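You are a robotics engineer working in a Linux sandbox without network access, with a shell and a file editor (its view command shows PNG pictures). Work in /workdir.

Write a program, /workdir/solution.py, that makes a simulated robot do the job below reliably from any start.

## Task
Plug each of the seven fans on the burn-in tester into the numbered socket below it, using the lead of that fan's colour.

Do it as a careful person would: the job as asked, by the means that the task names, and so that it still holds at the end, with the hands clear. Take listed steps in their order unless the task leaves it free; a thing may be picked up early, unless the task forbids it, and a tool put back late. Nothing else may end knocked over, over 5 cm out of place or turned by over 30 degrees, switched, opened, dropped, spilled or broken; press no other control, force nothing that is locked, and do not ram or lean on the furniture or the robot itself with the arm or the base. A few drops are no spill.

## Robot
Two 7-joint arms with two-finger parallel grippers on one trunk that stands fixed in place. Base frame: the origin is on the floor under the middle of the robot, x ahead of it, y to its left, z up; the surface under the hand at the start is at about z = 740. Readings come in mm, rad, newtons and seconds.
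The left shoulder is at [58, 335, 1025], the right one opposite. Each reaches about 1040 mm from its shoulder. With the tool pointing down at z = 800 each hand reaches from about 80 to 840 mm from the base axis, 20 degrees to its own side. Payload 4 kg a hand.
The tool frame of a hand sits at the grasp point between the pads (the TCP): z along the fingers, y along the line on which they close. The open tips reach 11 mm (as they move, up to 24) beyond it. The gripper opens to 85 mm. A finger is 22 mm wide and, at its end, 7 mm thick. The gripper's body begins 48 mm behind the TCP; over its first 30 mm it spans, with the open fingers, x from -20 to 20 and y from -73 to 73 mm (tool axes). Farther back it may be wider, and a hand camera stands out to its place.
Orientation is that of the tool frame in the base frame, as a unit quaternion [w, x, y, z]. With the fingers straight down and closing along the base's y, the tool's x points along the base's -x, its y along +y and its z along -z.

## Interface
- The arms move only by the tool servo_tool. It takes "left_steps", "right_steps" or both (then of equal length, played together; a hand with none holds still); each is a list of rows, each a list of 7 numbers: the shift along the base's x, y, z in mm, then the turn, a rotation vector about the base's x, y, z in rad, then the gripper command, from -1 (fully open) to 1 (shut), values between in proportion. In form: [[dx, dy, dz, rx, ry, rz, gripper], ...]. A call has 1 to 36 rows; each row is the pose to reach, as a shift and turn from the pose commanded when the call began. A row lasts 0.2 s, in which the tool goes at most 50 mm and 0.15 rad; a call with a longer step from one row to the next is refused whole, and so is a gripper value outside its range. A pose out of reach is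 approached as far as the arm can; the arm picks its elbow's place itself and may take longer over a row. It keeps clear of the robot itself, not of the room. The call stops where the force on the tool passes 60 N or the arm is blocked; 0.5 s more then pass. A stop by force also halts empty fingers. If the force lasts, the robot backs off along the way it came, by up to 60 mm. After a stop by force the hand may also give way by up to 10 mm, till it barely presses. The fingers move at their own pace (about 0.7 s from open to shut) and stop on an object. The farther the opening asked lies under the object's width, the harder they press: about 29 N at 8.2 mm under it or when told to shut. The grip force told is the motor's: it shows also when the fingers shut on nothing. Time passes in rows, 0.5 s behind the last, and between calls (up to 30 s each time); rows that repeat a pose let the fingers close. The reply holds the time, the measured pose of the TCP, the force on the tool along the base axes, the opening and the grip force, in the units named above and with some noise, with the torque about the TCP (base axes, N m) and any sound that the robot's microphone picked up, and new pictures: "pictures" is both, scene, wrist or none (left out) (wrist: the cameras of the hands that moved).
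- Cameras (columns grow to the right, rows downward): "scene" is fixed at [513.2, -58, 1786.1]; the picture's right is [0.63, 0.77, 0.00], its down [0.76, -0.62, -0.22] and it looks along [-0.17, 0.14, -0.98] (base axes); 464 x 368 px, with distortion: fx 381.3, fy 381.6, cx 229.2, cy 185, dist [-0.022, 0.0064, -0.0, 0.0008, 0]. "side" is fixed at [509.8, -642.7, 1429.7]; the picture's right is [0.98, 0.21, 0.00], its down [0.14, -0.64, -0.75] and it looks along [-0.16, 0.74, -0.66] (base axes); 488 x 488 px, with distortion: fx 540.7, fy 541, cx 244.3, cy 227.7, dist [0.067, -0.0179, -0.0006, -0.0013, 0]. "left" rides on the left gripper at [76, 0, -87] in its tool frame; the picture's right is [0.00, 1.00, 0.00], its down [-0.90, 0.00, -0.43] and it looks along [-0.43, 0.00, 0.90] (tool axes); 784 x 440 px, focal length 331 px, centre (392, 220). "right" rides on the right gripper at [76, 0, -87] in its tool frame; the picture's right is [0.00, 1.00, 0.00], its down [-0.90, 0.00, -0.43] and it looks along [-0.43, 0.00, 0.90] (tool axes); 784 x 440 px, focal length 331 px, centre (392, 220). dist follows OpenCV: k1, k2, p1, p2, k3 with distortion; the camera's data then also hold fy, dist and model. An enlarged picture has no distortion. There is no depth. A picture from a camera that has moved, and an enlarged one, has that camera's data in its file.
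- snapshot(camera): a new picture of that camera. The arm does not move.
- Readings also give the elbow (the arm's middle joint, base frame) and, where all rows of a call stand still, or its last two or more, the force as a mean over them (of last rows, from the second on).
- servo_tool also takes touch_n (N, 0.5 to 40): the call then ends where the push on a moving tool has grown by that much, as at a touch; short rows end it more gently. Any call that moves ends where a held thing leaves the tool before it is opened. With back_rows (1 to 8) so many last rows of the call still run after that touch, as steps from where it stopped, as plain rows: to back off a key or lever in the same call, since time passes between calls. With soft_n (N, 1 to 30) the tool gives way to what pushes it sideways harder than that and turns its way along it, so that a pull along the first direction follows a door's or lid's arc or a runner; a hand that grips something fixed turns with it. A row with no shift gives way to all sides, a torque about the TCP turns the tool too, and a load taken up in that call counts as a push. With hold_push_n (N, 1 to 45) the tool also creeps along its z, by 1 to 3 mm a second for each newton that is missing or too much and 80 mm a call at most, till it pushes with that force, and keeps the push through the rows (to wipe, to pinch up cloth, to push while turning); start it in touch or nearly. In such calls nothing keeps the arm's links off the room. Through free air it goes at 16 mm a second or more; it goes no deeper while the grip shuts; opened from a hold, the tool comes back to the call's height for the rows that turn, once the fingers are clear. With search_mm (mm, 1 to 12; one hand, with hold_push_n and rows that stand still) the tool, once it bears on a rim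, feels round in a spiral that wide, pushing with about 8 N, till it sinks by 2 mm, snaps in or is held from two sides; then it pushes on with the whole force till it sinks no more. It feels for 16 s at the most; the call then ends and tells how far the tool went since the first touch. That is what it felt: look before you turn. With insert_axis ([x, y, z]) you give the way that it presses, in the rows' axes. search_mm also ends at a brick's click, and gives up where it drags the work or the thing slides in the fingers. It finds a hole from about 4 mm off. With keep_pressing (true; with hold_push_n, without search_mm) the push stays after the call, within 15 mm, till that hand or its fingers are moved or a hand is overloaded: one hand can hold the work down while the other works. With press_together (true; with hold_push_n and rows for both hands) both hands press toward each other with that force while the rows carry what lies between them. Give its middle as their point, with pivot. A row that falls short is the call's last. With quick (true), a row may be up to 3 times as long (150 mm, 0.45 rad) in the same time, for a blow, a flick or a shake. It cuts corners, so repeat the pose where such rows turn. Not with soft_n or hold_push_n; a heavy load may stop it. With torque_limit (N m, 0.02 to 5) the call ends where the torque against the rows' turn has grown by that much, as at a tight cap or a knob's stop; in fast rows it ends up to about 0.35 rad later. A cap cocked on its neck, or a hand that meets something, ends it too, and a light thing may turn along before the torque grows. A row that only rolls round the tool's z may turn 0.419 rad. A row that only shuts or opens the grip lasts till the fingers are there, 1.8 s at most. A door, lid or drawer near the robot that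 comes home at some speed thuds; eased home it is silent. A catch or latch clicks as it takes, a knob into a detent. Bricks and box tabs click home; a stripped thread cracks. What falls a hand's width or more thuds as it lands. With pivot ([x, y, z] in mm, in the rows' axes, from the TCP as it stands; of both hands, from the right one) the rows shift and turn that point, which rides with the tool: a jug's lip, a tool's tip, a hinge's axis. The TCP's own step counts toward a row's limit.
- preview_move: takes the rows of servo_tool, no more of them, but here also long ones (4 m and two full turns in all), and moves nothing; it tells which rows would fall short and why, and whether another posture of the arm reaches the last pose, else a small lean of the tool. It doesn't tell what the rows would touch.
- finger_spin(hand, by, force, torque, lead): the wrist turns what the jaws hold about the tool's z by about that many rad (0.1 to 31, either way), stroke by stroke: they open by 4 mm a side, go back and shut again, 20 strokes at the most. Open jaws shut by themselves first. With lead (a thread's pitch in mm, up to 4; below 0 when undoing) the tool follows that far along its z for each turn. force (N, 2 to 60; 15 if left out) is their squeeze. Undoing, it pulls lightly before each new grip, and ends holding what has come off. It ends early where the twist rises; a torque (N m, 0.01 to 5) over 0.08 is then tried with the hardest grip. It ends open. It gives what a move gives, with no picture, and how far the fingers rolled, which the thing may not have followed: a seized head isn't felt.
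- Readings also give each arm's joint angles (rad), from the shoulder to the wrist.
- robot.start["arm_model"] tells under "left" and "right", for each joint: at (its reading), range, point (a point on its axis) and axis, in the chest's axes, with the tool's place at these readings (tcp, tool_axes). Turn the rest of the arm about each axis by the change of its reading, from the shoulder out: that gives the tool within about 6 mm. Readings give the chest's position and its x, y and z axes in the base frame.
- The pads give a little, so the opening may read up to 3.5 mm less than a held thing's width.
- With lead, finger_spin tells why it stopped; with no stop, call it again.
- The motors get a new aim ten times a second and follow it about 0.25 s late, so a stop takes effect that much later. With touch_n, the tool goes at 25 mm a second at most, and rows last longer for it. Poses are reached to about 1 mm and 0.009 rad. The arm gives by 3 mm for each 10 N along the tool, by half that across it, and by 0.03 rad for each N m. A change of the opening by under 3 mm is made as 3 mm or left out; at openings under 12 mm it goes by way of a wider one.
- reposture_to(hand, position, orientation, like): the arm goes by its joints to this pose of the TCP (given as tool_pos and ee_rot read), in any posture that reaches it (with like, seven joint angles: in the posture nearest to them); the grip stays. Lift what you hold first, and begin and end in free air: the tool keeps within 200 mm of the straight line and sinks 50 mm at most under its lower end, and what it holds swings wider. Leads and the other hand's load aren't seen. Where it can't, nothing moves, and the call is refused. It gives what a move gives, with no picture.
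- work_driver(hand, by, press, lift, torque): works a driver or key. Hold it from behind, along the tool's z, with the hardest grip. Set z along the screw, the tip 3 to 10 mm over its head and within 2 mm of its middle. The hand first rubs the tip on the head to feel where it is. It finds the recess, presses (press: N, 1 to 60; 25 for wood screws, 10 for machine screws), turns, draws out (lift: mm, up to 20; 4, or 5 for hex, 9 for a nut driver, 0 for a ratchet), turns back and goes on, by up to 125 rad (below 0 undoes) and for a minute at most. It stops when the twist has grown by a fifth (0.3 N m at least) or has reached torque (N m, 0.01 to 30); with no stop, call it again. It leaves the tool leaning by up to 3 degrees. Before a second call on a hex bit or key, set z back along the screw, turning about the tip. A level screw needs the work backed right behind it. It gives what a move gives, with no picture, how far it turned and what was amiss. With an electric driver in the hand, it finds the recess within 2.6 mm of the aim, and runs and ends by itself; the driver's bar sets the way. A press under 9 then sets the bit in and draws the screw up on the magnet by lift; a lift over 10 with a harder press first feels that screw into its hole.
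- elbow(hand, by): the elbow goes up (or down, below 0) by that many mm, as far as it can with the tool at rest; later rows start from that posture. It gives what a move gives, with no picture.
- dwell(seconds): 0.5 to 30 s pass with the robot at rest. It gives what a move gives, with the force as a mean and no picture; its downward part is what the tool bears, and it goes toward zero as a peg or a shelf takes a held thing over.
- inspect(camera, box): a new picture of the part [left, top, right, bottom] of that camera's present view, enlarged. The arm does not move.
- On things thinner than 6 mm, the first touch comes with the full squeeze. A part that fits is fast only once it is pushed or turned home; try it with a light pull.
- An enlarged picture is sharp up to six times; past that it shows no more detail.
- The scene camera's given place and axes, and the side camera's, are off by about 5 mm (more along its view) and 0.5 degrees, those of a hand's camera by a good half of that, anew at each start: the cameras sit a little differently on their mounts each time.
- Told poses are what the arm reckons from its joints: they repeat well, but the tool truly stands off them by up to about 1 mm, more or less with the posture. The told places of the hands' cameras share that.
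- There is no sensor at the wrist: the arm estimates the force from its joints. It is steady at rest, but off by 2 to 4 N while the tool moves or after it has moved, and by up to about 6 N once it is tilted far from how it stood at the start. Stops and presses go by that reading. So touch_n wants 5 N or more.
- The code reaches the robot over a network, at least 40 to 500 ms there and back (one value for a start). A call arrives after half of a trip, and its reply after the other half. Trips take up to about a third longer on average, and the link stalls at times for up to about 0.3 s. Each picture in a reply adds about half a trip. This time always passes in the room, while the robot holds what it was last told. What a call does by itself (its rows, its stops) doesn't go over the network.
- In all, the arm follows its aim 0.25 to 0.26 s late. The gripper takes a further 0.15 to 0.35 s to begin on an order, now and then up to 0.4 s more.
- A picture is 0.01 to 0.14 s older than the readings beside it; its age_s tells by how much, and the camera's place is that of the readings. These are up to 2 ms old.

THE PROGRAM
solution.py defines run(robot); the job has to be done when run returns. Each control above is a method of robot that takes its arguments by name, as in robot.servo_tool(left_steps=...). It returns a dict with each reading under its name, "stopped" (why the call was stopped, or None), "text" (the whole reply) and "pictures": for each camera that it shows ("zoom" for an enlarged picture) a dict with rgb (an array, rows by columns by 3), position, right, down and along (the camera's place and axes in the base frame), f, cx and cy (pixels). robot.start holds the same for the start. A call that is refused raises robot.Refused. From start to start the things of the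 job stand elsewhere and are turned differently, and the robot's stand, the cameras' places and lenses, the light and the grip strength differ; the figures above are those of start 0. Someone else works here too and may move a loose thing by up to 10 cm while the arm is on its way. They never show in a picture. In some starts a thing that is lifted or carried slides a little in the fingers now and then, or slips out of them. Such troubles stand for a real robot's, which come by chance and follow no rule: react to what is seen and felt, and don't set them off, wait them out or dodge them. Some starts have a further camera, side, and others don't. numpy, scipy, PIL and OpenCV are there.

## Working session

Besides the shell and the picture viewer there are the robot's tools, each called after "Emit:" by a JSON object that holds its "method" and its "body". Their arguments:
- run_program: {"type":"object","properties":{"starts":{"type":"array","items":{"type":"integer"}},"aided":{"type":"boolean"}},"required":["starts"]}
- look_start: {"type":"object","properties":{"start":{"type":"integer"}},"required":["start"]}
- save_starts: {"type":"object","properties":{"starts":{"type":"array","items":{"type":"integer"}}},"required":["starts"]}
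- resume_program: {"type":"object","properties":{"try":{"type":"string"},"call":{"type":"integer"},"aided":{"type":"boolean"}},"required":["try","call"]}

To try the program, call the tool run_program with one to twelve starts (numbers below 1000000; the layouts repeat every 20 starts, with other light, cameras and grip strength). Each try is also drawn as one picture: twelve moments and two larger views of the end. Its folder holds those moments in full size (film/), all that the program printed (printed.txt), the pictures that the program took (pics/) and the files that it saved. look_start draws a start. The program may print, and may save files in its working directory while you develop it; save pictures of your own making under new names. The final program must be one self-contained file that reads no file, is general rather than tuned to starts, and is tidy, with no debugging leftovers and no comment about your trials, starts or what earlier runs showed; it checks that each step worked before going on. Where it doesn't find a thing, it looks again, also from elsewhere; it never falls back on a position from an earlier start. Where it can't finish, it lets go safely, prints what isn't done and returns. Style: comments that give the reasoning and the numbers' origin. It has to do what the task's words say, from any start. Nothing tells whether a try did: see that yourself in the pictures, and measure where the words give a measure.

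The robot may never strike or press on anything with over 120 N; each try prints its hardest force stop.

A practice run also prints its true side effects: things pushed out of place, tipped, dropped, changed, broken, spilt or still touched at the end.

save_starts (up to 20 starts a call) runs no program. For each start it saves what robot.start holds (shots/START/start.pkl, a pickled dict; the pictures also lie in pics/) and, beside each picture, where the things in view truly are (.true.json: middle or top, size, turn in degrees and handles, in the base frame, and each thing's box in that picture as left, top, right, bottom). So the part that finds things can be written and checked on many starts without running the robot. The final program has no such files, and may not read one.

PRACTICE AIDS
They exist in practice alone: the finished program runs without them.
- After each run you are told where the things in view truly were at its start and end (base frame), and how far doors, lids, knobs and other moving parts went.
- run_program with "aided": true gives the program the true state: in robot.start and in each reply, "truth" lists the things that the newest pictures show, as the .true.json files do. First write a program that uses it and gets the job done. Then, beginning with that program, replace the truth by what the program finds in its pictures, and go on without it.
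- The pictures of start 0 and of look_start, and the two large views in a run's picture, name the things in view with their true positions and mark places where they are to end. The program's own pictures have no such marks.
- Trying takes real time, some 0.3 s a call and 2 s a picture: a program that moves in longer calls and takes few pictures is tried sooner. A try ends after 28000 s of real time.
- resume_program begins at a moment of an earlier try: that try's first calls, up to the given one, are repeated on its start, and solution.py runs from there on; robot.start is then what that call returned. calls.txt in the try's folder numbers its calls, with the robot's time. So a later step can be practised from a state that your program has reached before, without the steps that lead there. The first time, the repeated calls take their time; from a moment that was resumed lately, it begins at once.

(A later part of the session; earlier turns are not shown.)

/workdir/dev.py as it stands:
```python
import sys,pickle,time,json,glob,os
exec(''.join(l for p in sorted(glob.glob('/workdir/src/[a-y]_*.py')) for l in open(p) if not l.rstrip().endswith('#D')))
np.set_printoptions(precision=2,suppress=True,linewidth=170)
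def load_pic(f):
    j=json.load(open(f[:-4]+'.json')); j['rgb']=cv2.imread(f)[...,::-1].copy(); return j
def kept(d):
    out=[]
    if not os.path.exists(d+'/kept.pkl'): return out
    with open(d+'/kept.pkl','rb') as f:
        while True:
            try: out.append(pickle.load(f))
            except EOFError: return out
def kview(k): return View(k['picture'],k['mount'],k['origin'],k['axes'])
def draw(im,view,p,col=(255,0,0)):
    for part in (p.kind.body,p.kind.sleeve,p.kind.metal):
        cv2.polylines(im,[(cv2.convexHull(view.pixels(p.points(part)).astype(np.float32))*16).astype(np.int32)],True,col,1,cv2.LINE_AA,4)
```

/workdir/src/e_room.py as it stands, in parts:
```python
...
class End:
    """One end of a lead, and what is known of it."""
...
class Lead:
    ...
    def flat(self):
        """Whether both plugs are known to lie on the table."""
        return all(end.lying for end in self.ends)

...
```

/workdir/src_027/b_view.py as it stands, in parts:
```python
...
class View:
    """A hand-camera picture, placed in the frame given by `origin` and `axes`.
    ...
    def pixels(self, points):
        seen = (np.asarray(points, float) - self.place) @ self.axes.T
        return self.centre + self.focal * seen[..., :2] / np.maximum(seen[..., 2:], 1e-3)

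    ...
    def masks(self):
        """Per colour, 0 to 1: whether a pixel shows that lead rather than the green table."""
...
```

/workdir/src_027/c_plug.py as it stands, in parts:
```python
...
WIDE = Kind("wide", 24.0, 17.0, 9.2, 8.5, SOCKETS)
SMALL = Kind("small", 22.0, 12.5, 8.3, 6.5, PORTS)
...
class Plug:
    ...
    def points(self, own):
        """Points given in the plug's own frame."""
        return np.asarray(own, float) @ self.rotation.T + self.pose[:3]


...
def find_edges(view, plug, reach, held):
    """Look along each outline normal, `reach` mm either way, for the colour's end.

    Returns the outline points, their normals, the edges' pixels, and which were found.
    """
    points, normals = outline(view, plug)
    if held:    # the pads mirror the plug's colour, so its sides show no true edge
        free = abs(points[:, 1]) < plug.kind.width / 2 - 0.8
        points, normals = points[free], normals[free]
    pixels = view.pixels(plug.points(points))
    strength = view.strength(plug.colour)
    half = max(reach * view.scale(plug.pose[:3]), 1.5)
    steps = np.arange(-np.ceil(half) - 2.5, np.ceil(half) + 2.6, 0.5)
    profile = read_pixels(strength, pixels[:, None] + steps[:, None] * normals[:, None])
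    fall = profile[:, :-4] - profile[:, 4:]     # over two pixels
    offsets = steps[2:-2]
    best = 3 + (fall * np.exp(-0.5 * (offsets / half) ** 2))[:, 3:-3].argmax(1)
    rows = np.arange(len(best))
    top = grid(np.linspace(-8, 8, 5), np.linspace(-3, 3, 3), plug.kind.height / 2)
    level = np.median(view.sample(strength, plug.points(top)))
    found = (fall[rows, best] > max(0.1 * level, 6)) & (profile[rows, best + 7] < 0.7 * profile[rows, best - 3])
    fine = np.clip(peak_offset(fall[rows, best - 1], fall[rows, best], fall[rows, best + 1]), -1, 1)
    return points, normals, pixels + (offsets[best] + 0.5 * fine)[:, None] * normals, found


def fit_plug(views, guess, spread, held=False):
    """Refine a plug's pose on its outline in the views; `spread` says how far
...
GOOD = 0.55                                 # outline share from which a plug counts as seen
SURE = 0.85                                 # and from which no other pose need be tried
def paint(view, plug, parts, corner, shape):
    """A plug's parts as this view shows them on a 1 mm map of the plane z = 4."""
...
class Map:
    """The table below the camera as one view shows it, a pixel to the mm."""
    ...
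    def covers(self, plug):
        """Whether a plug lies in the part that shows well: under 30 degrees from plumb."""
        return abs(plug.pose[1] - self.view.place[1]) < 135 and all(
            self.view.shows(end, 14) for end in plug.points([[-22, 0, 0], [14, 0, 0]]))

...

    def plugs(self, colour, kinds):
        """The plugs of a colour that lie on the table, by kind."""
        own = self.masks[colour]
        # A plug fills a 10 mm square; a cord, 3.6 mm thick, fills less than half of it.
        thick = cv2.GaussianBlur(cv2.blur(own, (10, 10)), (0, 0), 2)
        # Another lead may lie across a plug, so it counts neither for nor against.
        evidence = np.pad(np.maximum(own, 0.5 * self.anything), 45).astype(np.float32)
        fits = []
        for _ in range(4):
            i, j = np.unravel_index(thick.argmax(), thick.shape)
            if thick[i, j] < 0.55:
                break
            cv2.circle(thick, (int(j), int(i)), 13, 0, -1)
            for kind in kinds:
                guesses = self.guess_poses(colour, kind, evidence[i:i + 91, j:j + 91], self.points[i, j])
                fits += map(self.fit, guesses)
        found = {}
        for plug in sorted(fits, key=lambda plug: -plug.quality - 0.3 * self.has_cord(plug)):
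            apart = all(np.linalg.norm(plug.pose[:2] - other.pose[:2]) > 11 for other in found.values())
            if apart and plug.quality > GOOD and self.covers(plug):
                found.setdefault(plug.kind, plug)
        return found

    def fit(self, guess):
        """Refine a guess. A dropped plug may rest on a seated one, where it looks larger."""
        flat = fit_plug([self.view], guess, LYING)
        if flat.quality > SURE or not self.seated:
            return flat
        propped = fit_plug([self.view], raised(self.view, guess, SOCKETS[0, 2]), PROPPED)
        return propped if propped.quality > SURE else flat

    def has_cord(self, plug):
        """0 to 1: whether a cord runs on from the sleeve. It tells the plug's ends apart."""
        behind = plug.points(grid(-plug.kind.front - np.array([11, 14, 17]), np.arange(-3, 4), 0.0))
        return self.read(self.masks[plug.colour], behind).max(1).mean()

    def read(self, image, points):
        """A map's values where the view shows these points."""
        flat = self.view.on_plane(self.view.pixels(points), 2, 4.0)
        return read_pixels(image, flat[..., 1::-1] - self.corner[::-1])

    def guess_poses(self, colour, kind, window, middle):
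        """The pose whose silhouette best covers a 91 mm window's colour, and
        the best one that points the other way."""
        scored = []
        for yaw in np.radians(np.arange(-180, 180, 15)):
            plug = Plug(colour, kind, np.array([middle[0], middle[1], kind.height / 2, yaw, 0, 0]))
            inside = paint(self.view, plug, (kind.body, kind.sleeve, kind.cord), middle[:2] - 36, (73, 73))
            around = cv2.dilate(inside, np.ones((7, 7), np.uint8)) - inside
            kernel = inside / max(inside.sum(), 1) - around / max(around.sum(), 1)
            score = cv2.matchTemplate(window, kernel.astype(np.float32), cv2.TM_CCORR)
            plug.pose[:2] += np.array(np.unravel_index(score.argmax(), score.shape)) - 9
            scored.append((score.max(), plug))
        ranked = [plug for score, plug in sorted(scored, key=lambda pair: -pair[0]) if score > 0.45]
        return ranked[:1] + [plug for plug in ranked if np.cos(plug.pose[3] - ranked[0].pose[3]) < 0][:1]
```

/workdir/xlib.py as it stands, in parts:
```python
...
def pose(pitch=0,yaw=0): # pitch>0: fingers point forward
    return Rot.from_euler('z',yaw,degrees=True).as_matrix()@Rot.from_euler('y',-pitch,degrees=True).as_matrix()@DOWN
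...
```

View /workdir/runs/030_start7/film.png

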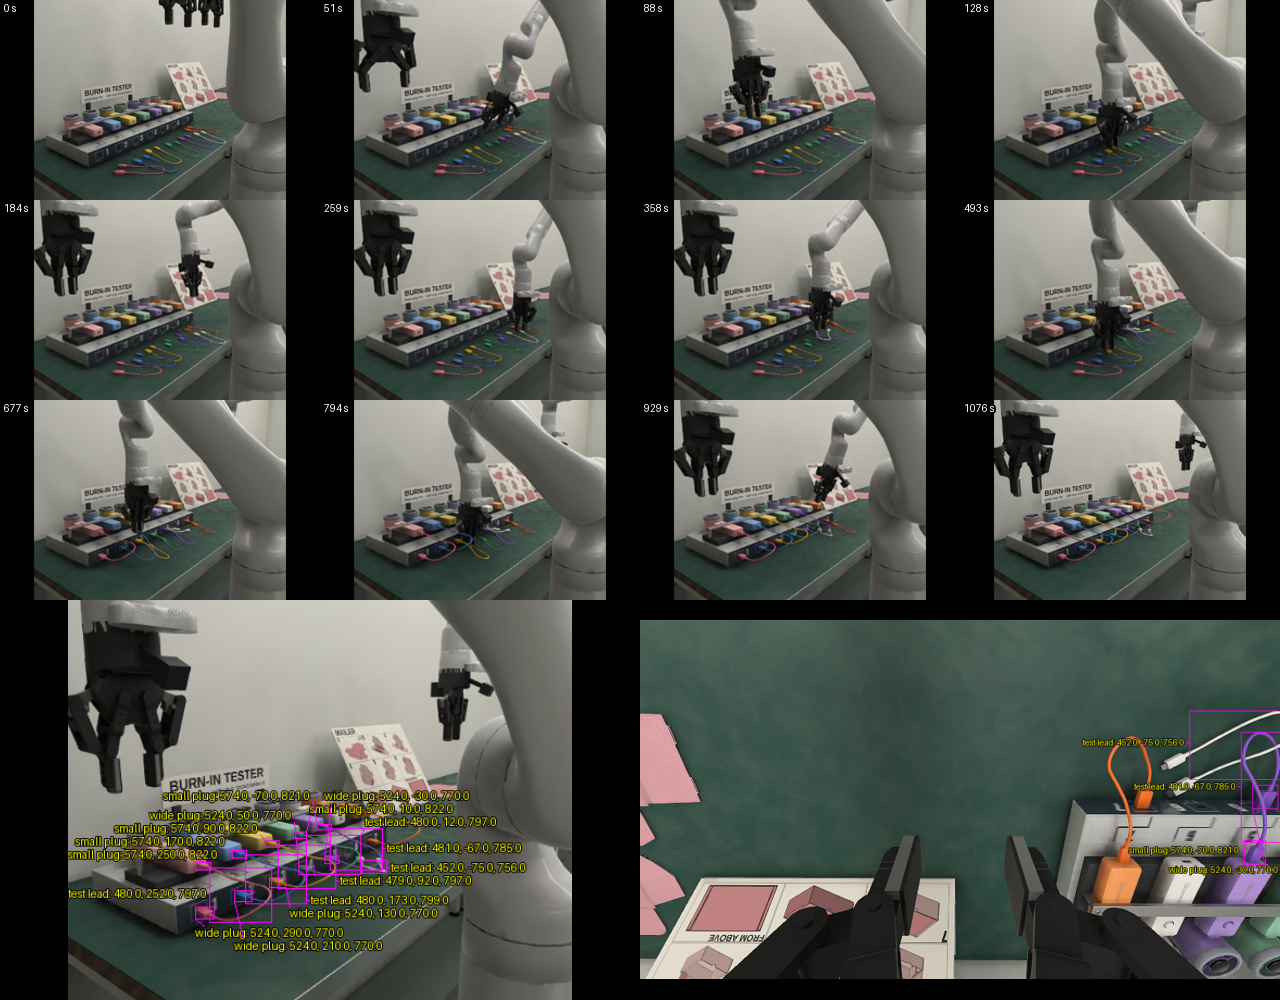

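```bash
cd /workdir && grep -n "^look\|^hover\|-> s" runs/030_start7/trace.txt | cut -c1-200 | sed -n '/257.97/,+12p'; cat looks.py
```

```text
89:look right -90 -257.97 whW(-75,0,-7,q0.87) whS(-101,-15,-23,q0.56) orW(-48,-1,-0,q1.00) orS(-48,4,-6,q1.00)
90:   -> s026
91:look right -90 -187.33 puW(-85,-7,-6,q1.00) puS(-52,3,7,q1.00) whW(-74,0,-8,q0.87) whS(-105,-13,157,q0.73) orW(-48,-1,-1,q1.00) orS(-47,4,-7,q1.00)
92:   -> s027
94:hover 0.74 [-105.33 -212.58    4.41    2.74   -0.     -0.01] [0.73 0.71 0.72 0.55 0.14 0.01 0.07]
95:   -> s028
99:look right -90 -177.93 puW(-80,-5,1,q0.80) puS(-52,3,7,q0.82) whW(-14,6,-55,q1.00) whS(-52,5,-64,q0.91) orW(-48,-1,-1,q1.00) orS(-47,4,-6,q1.00)
100:   -> s029
101:look right -90 -258.58 whW(-14,6,-56,q0.97) whS(-52,5,-64,q0.89) orW(-48,-1,-1,q1.00) orS(-47,4,-6,q1.00)
102:   -> s030
105:hover 1.0 [ -48.28 -240.5     4.77   -0.02    0.01    0.  ] 
106:   -> s031
110:   -> s032
import cv2,glob,numpy as np,sys,re
# usage: looks.py run_dir first last  -> v/a.png of look pictures numbered first..last
d,a,b=sys.argv[1],int(sys.argv[2]),int(sys.argv[3]); sc=float(sys.argv[4]) if len(sys.argv)>4 else .55
fs=[f for f in sorted(glob.glob(d+'/s*look*')) if a<=int(f.split('/')[-1][1:4])<=b]
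ims=[]
for f in fs:
    im=cv2.imread(f)[0:330,140:644]; im=cv2.resize(im,None,fx=sc,fy=sc,interpolation=cv2.INTER_AREA); cv2.putText(im,f.split('/')[-1][:4],(3,14),0,.45,(0,255,255),1); ims.append(im)
n=min(len(ims),int(1400/ims[0].shape[1]))
while len(ims)%n: ims.append(ims[0]*0)
cv2.imwrite('/workdir/v/a.png',np.vstack([np.hstack(ims[i:i+n]) for i in range(0,len(ims),n)]))
s=''
for l in open(d+'/trace.txt'):
    if l.startswith('====='): m=re.match(r'===== the (\w+) plug of the (\w\w)',l); s+=' '+m[2]+m[1][0].upper()+('m' if 'MOVE' in l else '')
    if l.startswith('TROUBLE'): s+='!'
    if l.startswith('   -> ') and last.startswith('look'): s+=' '+l.split()[1][1:]
    last=l
print(s)
```

```bash
cd /workdir && python - <<'E'
import cv2,numpy as np
d='runs/030_start7/'
a=[cv2.imread(d+f)[0:330,140:644] for f in ('s026_look.jpg','s027_look.jpg','s029_look.jpg')]
h=cv2.imread(d+'s028_hover.jpg'); h=cv2.resize(h,(504,int(504*h.shape[0]/h.shape[1])))
h=np.vstack([h,np.zeros((500,504,3),np.uint8)])[:330]
cv2.imwrite('v/a.png',cv2.resize(np.vstack([np.hstack(a[:2]),np.hstack([h,a[2]])]),None,fx=1.4,fy=1.4,interpolation=cv2.INTER_CUBIC))
E
```

```text
(no output)
```

View /workdir/v/a.png

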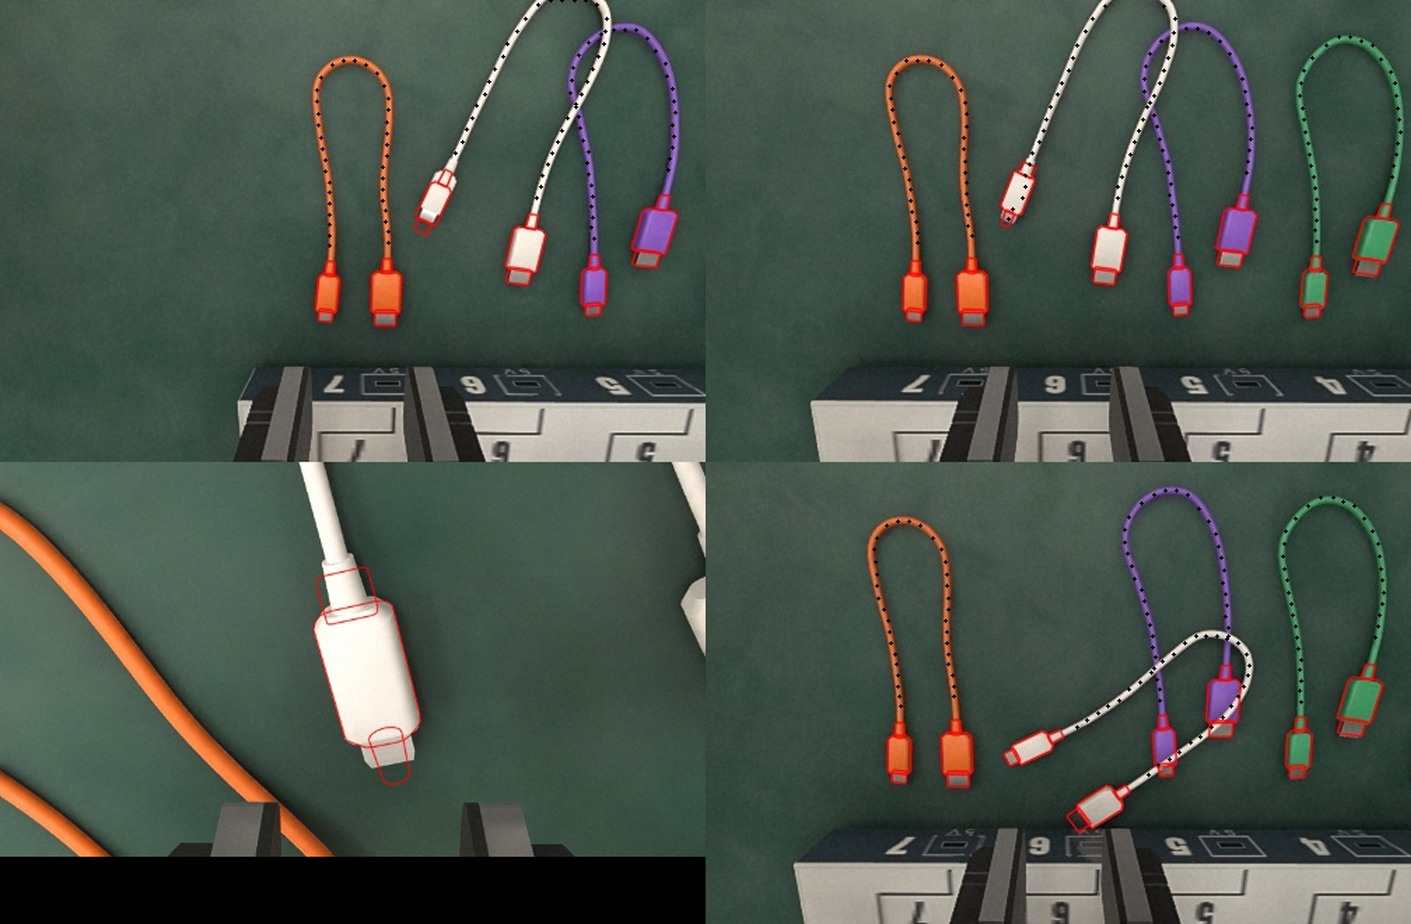

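```bash
cd /workdir && grep -h "^\['" runs/0[12]*/trace.txt | sort | uniq -c; nproc; cat t_det2.py | head -40; grep -ho "[a-z][a-z][WS]([-0-9,]*,q0\.[5-7][0-9])" runs/02[4-9]*/trace.txt runs/030*/trace.txt | awk -F'[(,]' '{k=$1; n[k]++; if ($4>90||$4<-90) f[k]++} END{for(k in n) print k,n[k],f[k]}' | sort; du -sh runs; df -h . | tail -1
```

```text
     81 ['pink', 'blue', 'yellow', 'green', 'purple', 'white', 'orange']
2
exec(open('/workdir/dev.py').read())
t=time.time()
for d in sorted(glob.glob('/workdir/runs/01[12]_*'),key=lambda d:int(d.split('start')[1])):
    vs=[kview(k) for t_,k in kept(d) if t_=='over']
    if len(vs)<4: continue
    res={}
    for v in vs:
        M=Map(v,[])
        for c in HUES:
            for k,p in M.plugs(c,[WIDE,SMALL]).items(): res.setdefault((c,k.name),[]).append(p)
    msg=[]
    for c in HUES:
        for k in('wide','small'):
            ps=res.get((c,k),[])
            if not ps: msg.append(f'MISS {c} {k}'); continue
            P=np.array([p.pose for p in ps])
            if np.ptp(P[:,:2],axis=0).max()>2.5 or np.ptp(P[:,3])>.1 or abs(P[:,3]).max()>.8: msg.append(f'DIFF {c} {k} {P[:,[0,1,3]].tolist()}')
    qs=sorted((round(float(p.quality),2),k) for k,ps in res.items() for p in ps)
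    print(d[-7:],msg,qs[:2])
print(time.time()-t)
blS 8 
blW 6 
grS 22 
grW 15 
piS 6 3
piW 1 
puS 1 
puW 4 
whS 94 5
whW 44 1
yeS 4 
yeW 11 
12G	runs
/dev/vda        252G   13G   69G  16% /
```

```bash
cd /workdir && cat dev.py; cat > t_flip.py <<'E'
# old detector vs new detector on the kept looks
import sys,pickle,glob,time,numpy as np,cv2
from multiprocessing import Pool
cv2.setNumThreads(1)
def load(folder):
    t=''.join(open(p).read() for p in sorted(glob.glob(folder+'/[a-y]_*.py')))
    g={'__name__':'m'+str(len(folder))}; import types; m=types.ModuleType(g['__name__']); sys.modules[g['__name__']]=m; exec(t,m.__dict__); return m
def kept(d):
    with open(d+'/kept.pkl','rb') as f:
        while True:
            try: yield pickle.load(f)
            except EOFError: return
COL=['pink','blue','yellow','green','purple','white','orange']
M=load(sys.argv[1])
def do(d):
    out={}
    for i,k in enumerate(k for t,k in kept(d) if t=='over'):
        v=M.View(k['picture'],k['mount'],k['origin'],k['axes']); seated=set(k['seated'])
        ends=[M.End(n,c,kind) for n,c in enumerate(COL) for kind in (M.WIDE,M.SMALL)]
        m=M.Map(v,[e.home for e in ends if (e.colour,e.kind.name) in seated])
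        for c in COL:
            kinds=[kd for kd in (M.WIDE,M.SMALL) if (c,kd.name) not in seated]
            if kinds:
                for kd,p in m.plugs(c,kinds).items(): out[d,i,c,kd.name]=np.r_[p.pose,p.quality,m.has_cord(p)]
    return out
if __name__=='__main__':
    t=time.time(); ds=sorted(d for pat in sys.argv[3:] for d in glob.glob('runs/'+pat))
    res={}
    with Pool(2) as P:
        for o in P.imap(do,ds): res.update(o)
    pickle.dump(res,open(sys.argv[2],'wb')); print(len(res),time.time()-t)
E
OMP_NUM_THREADS=1 OPENBLAS_NUM_THREADS=1 python t_flip.py src_027 old_det.pkl '024_*' '026_*' '027_*' '030_*'
```

```text
import sys,pickle,time,json,glob,os
exec(''.join(l for p in sorted(glob.glob('/workdir/src/[a-y]_*.py')) for l in open(p) if not l.rstrip().endswith('#D')))
np.set_printoptions(precision=2,suppress=True,linewidth=170)
def load_pic(f):
    j=json.load(open(f[:-4]+'.json')); j['rgb']=cv2.imread(f)[...,::-1].copy(); return j
def kept(d):
    out=[]
    if not os.path.exists(d+'/kept.pkl'): return out
    with open(d+'/kept.pkl','rb') as f:
        while True:
            try: out.append(pickle.load(f))
            except EOFError: return out
def kview(k): return View(k['picture'],k['mount'],k['origin'],k['axes'])
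def draw(im,view,p,col=(255,0,0)):
    for part in (p.kind.body,p.kind.sleeve,p.kind.metal):
        cv2.polylines(im,[(cv2.convexHull(view.pixels(p.points(part)).astype(np.float32))*16).astype(np.int32)],True,col,1,cv2.LINE_AA,4)
4794 321.47281980514526
```

```bash
cd /workdir && python - <<'E'
p='src/c_plug.py'; t=open(p).read()
t=t.replace('''            inside = paint(self.view, plug, (kind.body, kind.sleeve, kind.cord), middle[:2] - 36, (73, 73))
            around = cv2.dilate(inside, np.ones((7, 7), np.uint8)) - inside
''','''            inside, tip = (paint(self.view, plug, parts, middle[:2] - 36, (73, 73))
                           for parts in ((kind.body, kind.sleeve, kind.cord), (kind.metal,)))
            # The metal tip may glint as white as a white plug, so it counts for nothing either.
            around = (cv2.dilate(inside, np.ones((7, 7), np.uint8)) - inside) * (1 - tip)
''')
open(p,'w').write(t)
E
cat > cmp_det.py <<'E'
import pickle,sys,numpy as np,collections
np.set_printoptions(precision=2,suppress=True,linewidth=200)
a,b=(pickle.load(open(f,'rb')) for f in sys.argv[1:3])
print(len(a),len(b))
for name,r in (('old',a),('new',b)):
    print(name,'q<.8',collections.Counter((k[2][:2]+k[3][0]) for k,v in r.items() if v[6]<.8).most_common(6),'nocord',sum(v[7]<.5 for v in r.values()))
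for k in sorted(set(a)|set(b)):
    x,y=a.get(k),b.get(k)
    f=lambda v: '-' if v is None else '%.0f,%.0f,%.0f yaw %.0f q%.2f c%.2f'%(v[0],v[1],v[2],np.degrees(v[3]),v[6],v[7])
    if x is None or y is None or np.linalg.norm(x[:2]-y[:2])>2 or np.cos(x[3]-y[3])<.97 or y[7]<.5: print(k[0][5:],*k[1:],'|',f(x),'|',f(y))
E
OMP_NUM_THREADS=1 OPENBLAS_NUM_THREADS=1 python t_flip.py src new_det.pkl '024_*' '026_*' '027_*' '030_*' && python cmp_det.py old_det.pkl new_det.pkl
```

```text
4798 336.9985291957855
4794 4798
old q<.8 [('whs', 80), ('whw', 29), ('grs', 18), ('grw', 11), ('yew', 9), ('bls', 8)] nocord 8
new q<.8 [('whs', 77), ('whw', 28), ('grs', 20), ('grw', 10), ('yew', 9), ('bls', 8)] nocord 3
024_start30 11 white small | -128,-199,4 yaw 164 q0.59 c0.00 | -129,-199,4 yaw -22 q0.73 c1.00
026_start30 0 white small | -124,-200,4 yaw -20 q0.61 c1.00 | -130,-198,4 yaw -21 q0.87 c1.00
026_start30 11 white small | -123,-200,4 yaw -20 q0.55 c1.00 | -128,-199,4 yaw -21 q0.82 c1.00
026_start30 12 white small | - | -128,-198,4 yaw -21 q0.77 c1.00
027_start21 15 pink small | -177,213,4 yaw -190 q0.75 c0.00 | -177,213,4 yaw -190 q0.75 c0.00
027_start21 16 pink small | -177,214,4 yaw 170 q0.75 c0.00 | -177,214,4 yaw 170 q0.75 c0.00
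027_start21 17 pink small | -176,213,4 yaw 170 q0.76 c0.00 | -176,213,4 yaw 170 q0.76 c0.00
027_start34 15 white small | - | -65,-200,4 yaw 8 q0.64 c1.00
027_start50 11 white small | -127,-199,4 yaw 165 q0.58 c0.00 | -128,-198,4 yaw -21 q0.69 c1.00
027_start50 12 white small | -127,-200,4 yaw 167 q0.55 c0.00 | -128,-199,4 yaw -21 q0.73 c1.00
027_start50 17 white small | - | -62,-195,4 yaw -7 q0.66 c1.00
027_start50 18 white small | -57,-195,4 yaw -6 q0.65 c1.00 | -62,-195,4 yaw -6 q0.89 c1.00
027_start50 20 white small | -61,-194,4 yaw 166 q0.57 c0.00 | -63,-194,4 yaw -14 q0.70 c1.00
030_start34 16 white small | - | -65,-200,4 yaw 8 q0.64 c1.00
030_start34 17 white small | -60,-200,4 yaw 9 q0.59 c1.00 | -65,-201,4 yaw 8 q0.89 c1.00
030_start7 17 white small | -101,-215,4 yaw -23 q0.56 c1.00 | -107,-212,4 yaw -23 q0.88 c1.00
030_start7 18 white small | -105,-213,4 yaw 157 q0.73 c0.00 | -106,-212,4 yaw -23 q0.89 c1.00
030_start7 23 purple small | -52,-117,4 yaw 7 q0.84 c1.00 | -56,-116,17 yaw 7 q0.85 c1.00
```

```bash
cd /workdir && cat > see_det.py <<'E'
exec(open('/workdir/dev.py').read())
r=pickle.load(open(sys.argv[1],'rb')); ims=[]
for a in sys.argv[2:]:
    d,i,c,kn=a.split(':'); d='runs/'+d; k=[k for t,k in kept(d) if t=='over'][int(i)]; v=kview(k); x=r[d,int(i),c,kn]
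    p=Plug(c,WIDE if kn=='wide' else SMALL,x[:6]); u,w=v.pixels(x[:3]).astype(int)
    big=cv2.resize(cv2.copyMakeBorder(v.rgb,60,60,60,60,0),None,fx=4,fy=4,interpolation=cv2.INTER_CUBIC)
    for part in (p.kind.body,p.kind.sleeve,p.kind.metal):
        cv2.polylines(big,[(cv2.convexHull(((v.pixels(p.points(part))+60.5)*4-.5).astype(np.float32))*16).astype(np.int32)],True,(255,0,0),1,cv2.LINE_AA,4)
    im=big[(w+15)*4:(w+105)*4,(u+15)*4:(u+105)*4][...,::-1].copy(); cv2.putText(im,a+' %.2f'%x[6],(2,12),0,.45,(0,255,255),1); ims.append(im)
while len(ims)%4: ims.append(ims[0]*0)
cv2.imwrite('v/a.png',np.vstack([np.hstack(ims[i:i+4]) for i in range(0,len(ims),4)]))
E
python see_det.py new_det.pkl 027_start21:15:pink:small 027_start21:17:pink:small 027_start34:15:white:small 027_start50:11:white:small 027_start50:17:white:small 027_start50:20:white:small 030_start7:23:purple:small 024_start30:11:white:small; grep -n "piS" runs/027_start21/trace.txt | cut -c1-150 | head -14
```

```text
11:look left -90 200 piW(-110,-1,-16,q1.00) piS(-125,-7,-18,q1.00) blW(-52,42,-5,q0.96) blS(-54,42,-5,q1.00) yeW(-91,7,5,q0.92)
13:look left -90 67.79 piS(-125,-6,-18,q1.00) blW(-52,43,-5,q1.00) blS(-54,43,-4,q1.00) yeW(-91,8,5,q1.00) yeS(-86,8,6,q1.00) grW(-47,-3,1,q0.91) grS(
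21:look left -90 66.05 piS(-125,-7,-19,q1.00) blS(-54,42,-4,q1.00) yeW(-90,8,9,q1.00) yeS(-51,3,7,q1.00) grW(-48,-4,1,q0.92) grS(-46,-4,1,q0.82)
69:look left -117.88 216.09 piW(-110,-1,-16,q1.00) piS(-125,-7,-17,q1.00) blW(-52,42,-5,q1.00) blS(-54,42,-5,q0.96) yeW(-89,8,9,q1.00)
77:look left -147.48 228.11 piW(-120,1,-20,q1.00) piS(-177,13,-10,q1.00) blW(-52,42,-2,q0.73) blS(-54,42,-5,q0.97)
79:look left -90 181.91 piW(-120,1,-20,q1.00) piS(-177,13,-190,q0.75) blW(-52,42,-1,q0.96) blS(-54,42,-5,q1.00) yeW(-89,7,9,q0.89)
87:look left -90 162.92 piW(-120,1,-20,q1.00) piS(-177,14,170,q0.75) blW(-51,40,10,q0.96) blS(-48,4,-3,q0.99) yeW(-89,8,9,q0.95) yeS(-51,3,6,q0.91)
95:look left -90 141.91 piW(-120,0,-20,q1.00) piS(-176,13,170,q0.76) blW(-47,-1,-1,q0.97) blS(-48,4,-5,q1.00) yeW(-89,7,9,q1.00) yeS(-51,2,6,q0.99)
97:look left -148.48 226.85 piW(-120,1,-20,q1.00) piS(-177,14,-10,q1.00) blW(-48,-1,-1,q0.79) blS(-47,4,-6,q0.93)
105:look left -99.18 222.34 piW(-109,1,0,q1.00) piS(-80,2,7,q1.00) blW(-47,-1,-2,q0.99) blS(-47,4,-7,q1.00)
113:look left -90 221.21 piW(-48,-0,-1,q1.00) piS(-71,0,-1,q1.00) blW(-47,-1,-2,q0.99) blS(-47,4,-6,q1.00) yeS(-89,49,15,q0.59)
121:look left -90 221.87 piW(-49,0,-5,q1.00) piS(-48,3,0,q1.00) blW(-48,-1,-2,q0.97) blS(-48,4,-6,q0.99)
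123:look left -90 88.3 piS(-48,4,1,q1.00) blW(-48,-0,-1,q1.00) blS(-48,4,-5,q1.00) yeW(-90,8,9,q1.00) yeS(-51,3,7,q1.00) grW(-48,-4,-0,q0.85) grS(-45,
200:look left -90 142.13 piW(-49,-0,-4,q1.00) piS(-48,3,0,q1.00) blW(-48,-1,-1,q1.00) blS(-48,4,-5,q0.99) yeS(-34,-3,-12,q1.00)
```

View /workdir/v/a.png

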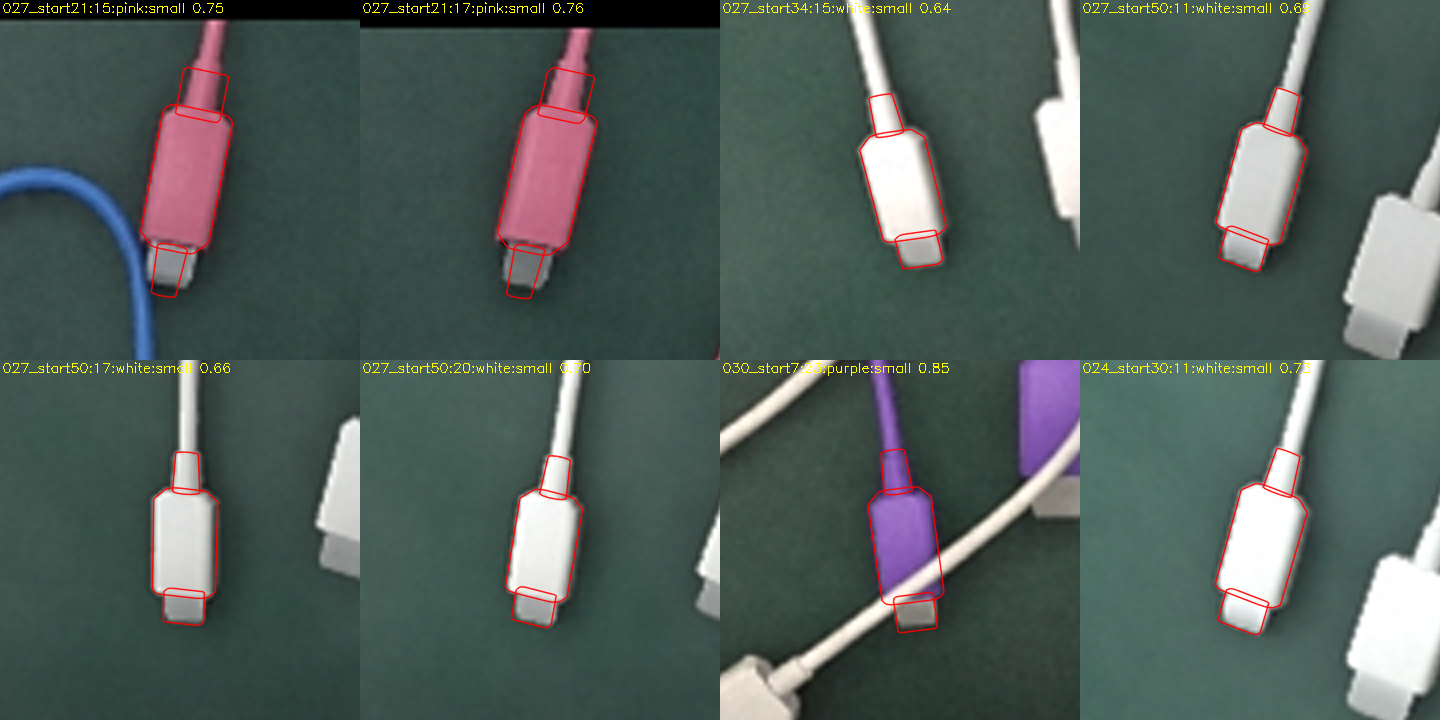

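```bash
cd /workdir && python - <<'E'
p='src/c_plug.py'; t=open(p).read()
t=t.replace('''    if held:    # the pads mirror the plug's colour, so its sides show no true edge
        free = abs(points[:, 1]) < plug.kind.width / 2 - 0.8
        points, normals = points[free], normals[free]
''','''    inset = plug.kind.width / 2 - abs(points[:, 1])
    # No true edge shows where the pads mirror a plug's colour, or where a white one meets its glinting tip.
    hidden = held & (inset < 0.8) | (plug.colour == "white") & (inset > 2) & (points[:, 0] > 0)
    points, normals = points[~hidden], normals[~hidden]
''')
t=t.replace('''        found = {}
        for plug in sorted(fits, key=lambda plug: -plug.quality - 0.3 * self.has_cord(plug)):
            apart = all(np.linalg.norm(plug.pose[:2] - other.pose[:2]) > 11 for other in found.values())
            if apart and plug.quality > GOOD and self.covers(plug):
                found.setdefault(plug.kind, plug)
        return found
''','''        found = {}
        for plug in sorted(fits, key=lambda plug: -plug.quality - 0.3 * self.has_cord(plug)):
            apart = all(np.linalg.norm(plug.pose[:2] - other.pose[:2]) > 11 for other in found.values())
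            if apart and plug.quality > GOOD and self.has_cord(plug) > 0.3:
                found.setdefault(plug.kind, plug)
        return {kind: plug for kind, plug in found.items() if self.covers(plug)}
''')
t=t.replace('''        return propped if propped.quality > SURE else flat
''','''        return propped if propped.quality > max(SURE, flat.quality + 0.1) else flat
''')
t=t.replace('''        return self.read(self.masks[plug.colour], behind).max(1).mean()
''','''        return self.read(self.evidence(plug.colour), behind).max(1).mean()
''')
t=t.replace('''        own = self.masks[colour]
        # A plug fills a 10 mm square; a cord, 3.6 mm thick, fills less than half of it.
        thick = cv2.GaussianBlur(cv2.blur(own, (10, 10)), (0, 0), 2)
        # Another lead may lie across a plug, so it counts neither for nor against.
        evidence = np.pad(np.maximum(own, 0.5 * self.anything), 45).astype(np.float32)
''','''        # A plug fills a 10 mm square; a cord, 3.6 mm thick, fills less than half of it.
        thick = cv2.GaussianBlur(cv2.blur(self.masks[colour], (10, 10)), (0, 0), 2)
        evidence = np.pad(self.evidence(colour), 45)
''')
t=t.replace('''    def plugs(self, colour, kinds):''','''    def evidence(self, colour):
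        """0 to 1: where a lead may be. Another may lie across it, so that counts neither for nor against."""
        return np.maximum(self.masks[colour], 0.5 * self.anything).astype(np.float32)

    def plugs(self, colour, kinds):''')
open(p,'w').write(t)
E
OMP_NUM_THREADS=1 OPENBLAS_NUM_THREADS=1 python t_flip.py src new_det2.pkl '024_*' '026_*' '027_*' '030_*' && python cmp_det.py new_det.pkl new_det2.pkl
```

```text
4796 345.7816164493561
4798 4796
old q<.8 [('whs', 77), ('whw', 28), ('grs', 20), ('grw', 10), ('yew', 9), ('bls', 8)] nocord 3
new q<.8 [('whs', 74), ('whw', 21), ('grs', 20), ('grw', 10), ('yew', 9), ('bls', 8)] nocord 0
027_start21 15 pink small | -177,213,4 yaw -190 q0.75 c0.00 | -
027_start21 16 pink small | -177,214,4 yaw 170 q0.75 c0.00 | -
027_start21 17 pink small | -176,213,4 yaw 170 q0.76 c0.00 | -
027_start21 20 yellow small | -89,89,4 yaw 15 q0.59 c1.00 | -
027_start29 13 white wide | - | -108,-143,5 yaw 6 q0.58 c1.00
030_start34 19 white small | - | -65,-200,4 yaw 7 q0.64 c1.00
030_start7 23 purple small | -56,-116,17 yaw 7 q0.85 c1.00 | -53,-117,4 yaw 7 q0.82 c1.00
```

```bash
cd /workdir && cat > t_white.py <<'E'
exec(open('/workdir/dev.py').read())
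r=pickle.load(open('new_det2.pkl','rb')); ims=[]
ks=sorted([k for k,v in r.items() if k[2]=='white'],key=lambda k:r[k][6])
print([ (k[0][5:],k[1],k[3],round(r[k][6],2)) for k in ks[:24]])
for key in ks[:24:3]:
    d,i,c,kn=key; k=[k for t,k in kept(d) if t=='over'][int(i)]; v=kview(k); x=r[key]
    p=Plug(c,WIDE if kn=='wide' else SMALL,x[:6]); u,w=v.pixels(x[:3]).astype(int)
    big=cv2.resize(cv2.copyMakeBorder(v.rgb,60,60,60,60,0),None,fx=6,fy=6,interpolation=cv2.INTER_CUBIC)
    pts,n,px,found=find_edges(v,p,.8,False)
    for a,b,f in zip(v.pixels(p.points(pts)),px,found):
        A=((a+60.5)*6).astype(int); B=((b+60.5)*6).astype(int)
        cv2.circle(big,tuple(map(int,A)),1,(0,0,255),-1)
        if f: cv2.line(big,tuple(map(int,A)),tuple(map(int,B)),(255,0,0),1)
        else: cv2.circle(big,tuple(map(int,A)),2,(255,160,0),-1)
    im=big[(w+30)*6:(w+90)*6,(u+30)*6:(u+90)*6][...,::-1].copy(); cv2.putText(im,f'{d[5:]} {i} {x[6]:.2f}',(2,12),0,.45,(0,255,255),1); ims.append(im)
cv2.imwrite('v/a.png',np.vstack([np.hstack(ims[i:i+4]) for i in range(0,len(ims),4)]))
E
python t_white.py
```

```text
[('027_start29', 16, 'small', np.float64(0.57)), ('027_start29', 13, 'wide', np.float64(0.58)), ('027_start21', 6, 'small', np.float64(0.62)), ('027_start29', 17, 'small', np.float64(0.63)), ('030_start34', 19, 'small', np.float64(0.64)), ('024_start27', 11, 'small', np.float64(0.65)), ('024_start32', 25, 'small', np.float64(0.65)), ('024_start39', 11, 'small', np.float64(0.65)), ('027_start34', 17, 'small', np.float64(0.65)), ('030_start34', 15, 'small', np.float64(0.65)), ('027_start21', 5, 'small', np.float64(0.67)), ('027_start34', 15, 'small', np.float64(0.67)), ('027_start37', 11, 'small', np.float64(0.67)), ('027_start50', 44, 'small', np.float64(0.67)), ('030_start34',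 18, 'small', np.float64(0.67)), ('027_start26', 19, 'small', np.float64(0.67)), ('027_start50', 17, 'small', np.float64(0.67)), ('030_start2', 20, 'small', np.float64(0.67)), ('024_start20', 8, 'small', np.float64(0.68)), ('024_start27', 12, 'small', np.float64(0.68)), ('024_start32', 16, 'small', np.float64(0.68)), ('024_start35', 12, 'small', np.float64(0.68)), ('026_start35', 13, 'small', np.float64(0.68)), ('030_start34', 16, 'small', np.float64(0.68))]
```

View /workdir/v/a.png

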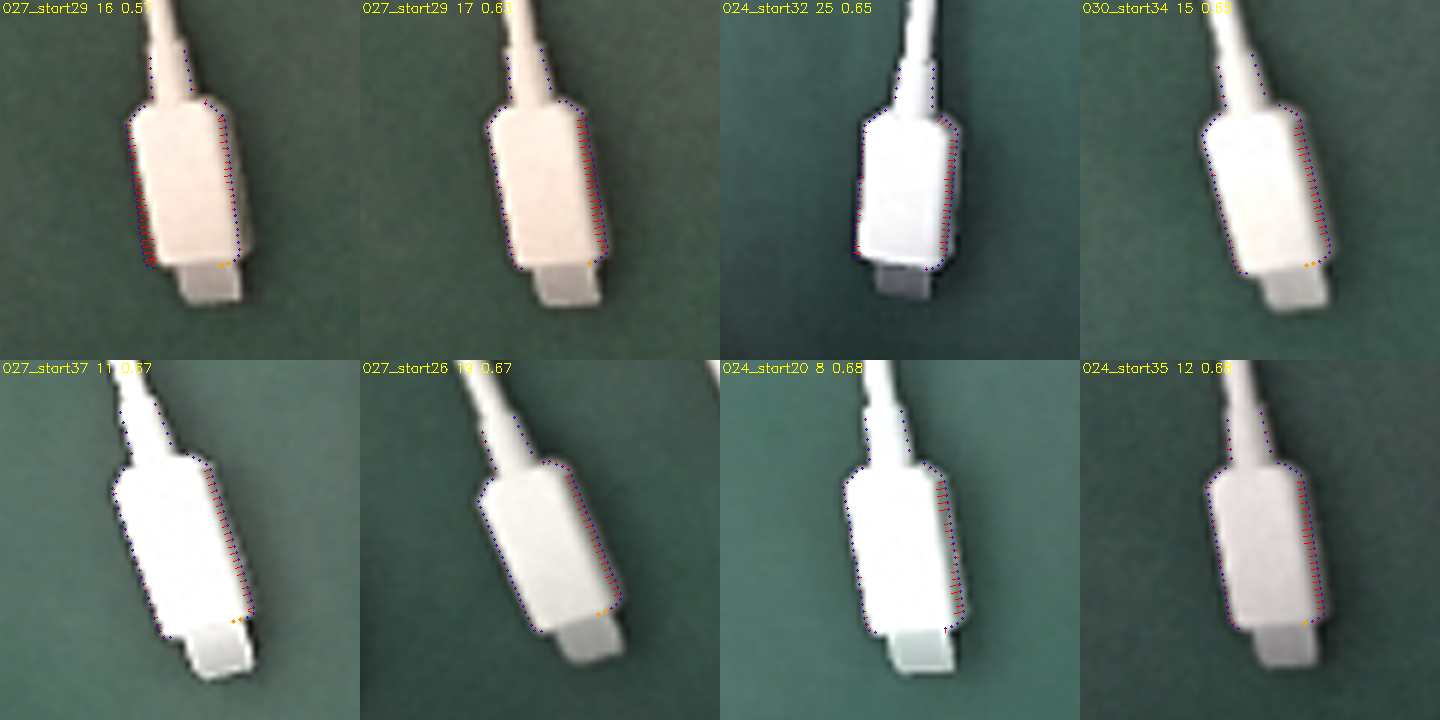

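```bash
cd /workdir && cat > t_white2.py <<'E'
import sys; sys.argv=[0,'src']
exec(open('t_flip.py').read().split("def do")[0])
O=load('src_027'); N=M
np.set_printoptions(precision=2,suppress=True,linewidth=200)
res={}
for d in sorted(glob.glob('runs/02[47]_*')):
    for t,k in kept(d):
        if t in('hover','held','checkzoom') and k['colour']=='white':
            row=[]
            for m in (O,N):
                v=m.View(k['picture'],k['mount'],k['origin'],k['axes']); kind=m.WIDE if k['kind']=='wide' else m.SMALL
                if t=='hover': p=m.fit_plug([v],m.Plug('white',kind,k['guess']),[3,3,.6,.2,.08,.15]); g=k['guess']
                elif t=='held': p=m.fit_plug([v],m.Plug('white',kind,k['guess']),[0.7, 2, 3, 0.04, 0.06, 0.06],held=True); g=k['guess']
                else:
                    g=m.End(k['number'],'white',kind).home.pose
                    p=max((m.fit_plug([v],m.Plug('white',kind,g-[o,0,0,0,0,0]),m.IN_HOLE) for o in (0,4,8)),key=lambda p:p.quality)
                row.append(np.r_[p.quality,(p.pose-g)[:3]])
            res.setdefault((t,k['kind'],k.get('seated')),[]).append(row)
for key,r in res.items():
    r=np.array(r); print(key,len(r))
    for j in (0,1): print('   mean',r[:,j].mean(0),'std',r[:,j].std(0),'min',r[:,j].min(0),'max',r[:,j].max(0))
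E
python t_white2.py
```

```text
('hover', 'small', None) 58
   mean [ 0.89 -0.31  0.5   0.19] std [0.18 0.76 0.92 0.11] min [ 0.07 -2.46 -1.98 -0.16] max [1.   2.44 3.28 0.36]
   mean [ 0.93 -0.21  0.45  0.2 ] std [0.19 0.61 0.83 0.11] min [ 0.08 -1.48 -1.89 -0.13] max [1.   2.44 3.12 0.36]
('hover', 'wide', None) 37
   mean [ 0.92 -0.33  0.1   0.3 ] std [0.07 0.35 0.32 0.07] min [ 0.85 -0.89 -0.99  0.18] max [1.   0.9  0.76 0.46]
   mean [ 1.   -0.34  0.1   0.29] std [0.   0.34 0.32 0.07] min [ 1.   -0.9  -1.    0.18] max [1.   0.89 0.76 0.46]
('held', 'wide', None) 22
   mean [ 0.63 -0.01  0.01  0.35] std [0.02 0.07 0.68 0.4 ] min [ 0.61 -0.19 -1.74 -0.7 ] max [0.7  0.1  0.98 1.01]
   mean [ 1.   -0.01  0.01  0.35] std [0.   0.07 0.68 0.41] min [ 1.   -0.19 -1.74 -0.69] max [1.   0.1  0.98 1.01]
('held', 'small', None) 25
   mean [ 0.61 -0.04  0.13  0.16] std [0.08 0.09 0.56 0.57] min [ 0.25 -0.19 -1.08 -1.37] max [0.67 0.11 1.11 1.1 ]
   mean [ 0.97 -0.03  0.14  0.12] std [0.13 0.09 0.56 0.58] min [ 0.36 -0.18 -1.08 -1.46] max [1.   0.11 1.1  1.1 ]
('checkzoom', 'wide', True) 33
   mean [ 1.   -0.06  0.29  0.12] std [0.   0.2  0.14 0.02] min [ 0.99 -0.57  0.01  0.08] max [1.   0.42 0.69 0.15]
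   mean [ 1.   -0.09  0.28  0.11] std [0.   0.21 0.14 0.01] min [ 0.98 -0.64  0.01  0.08] max [1.   0.42 0.69 0.12]
('checkzoom', 'small', True) 21
   mean [0.99 0.21 0.21 0.07] std [0.03 0.24 0.18 0.02] min [ 0.88 -0.28 -0.15  0.04] max [1.   0.77 0.64 0.13]
   mean [0.99 0.26 0.21 0.09] std [0.02 0.25 0.18 0.02] min [ 0.93 -0.24 -0.15  0.05] max [1.   0.81 0.64 0.14]
('checkzoom', 'small', False) 12
   mean [ 0.17 -5.87 -0.34 -0.03] std [0.02 2.57 1.07 0.03] min [ 0.15 -7.56 -2.53 -0.05] max [0.24 0.09 0.38 0.05]
   mean [ 0.06 -1.54 -0.62  0.01] std [0.08 2.54 0.95 0.02] min [ 0.   -6.1  -2.53 -0.02] max [0.21 0.09 0.   0.05]
```

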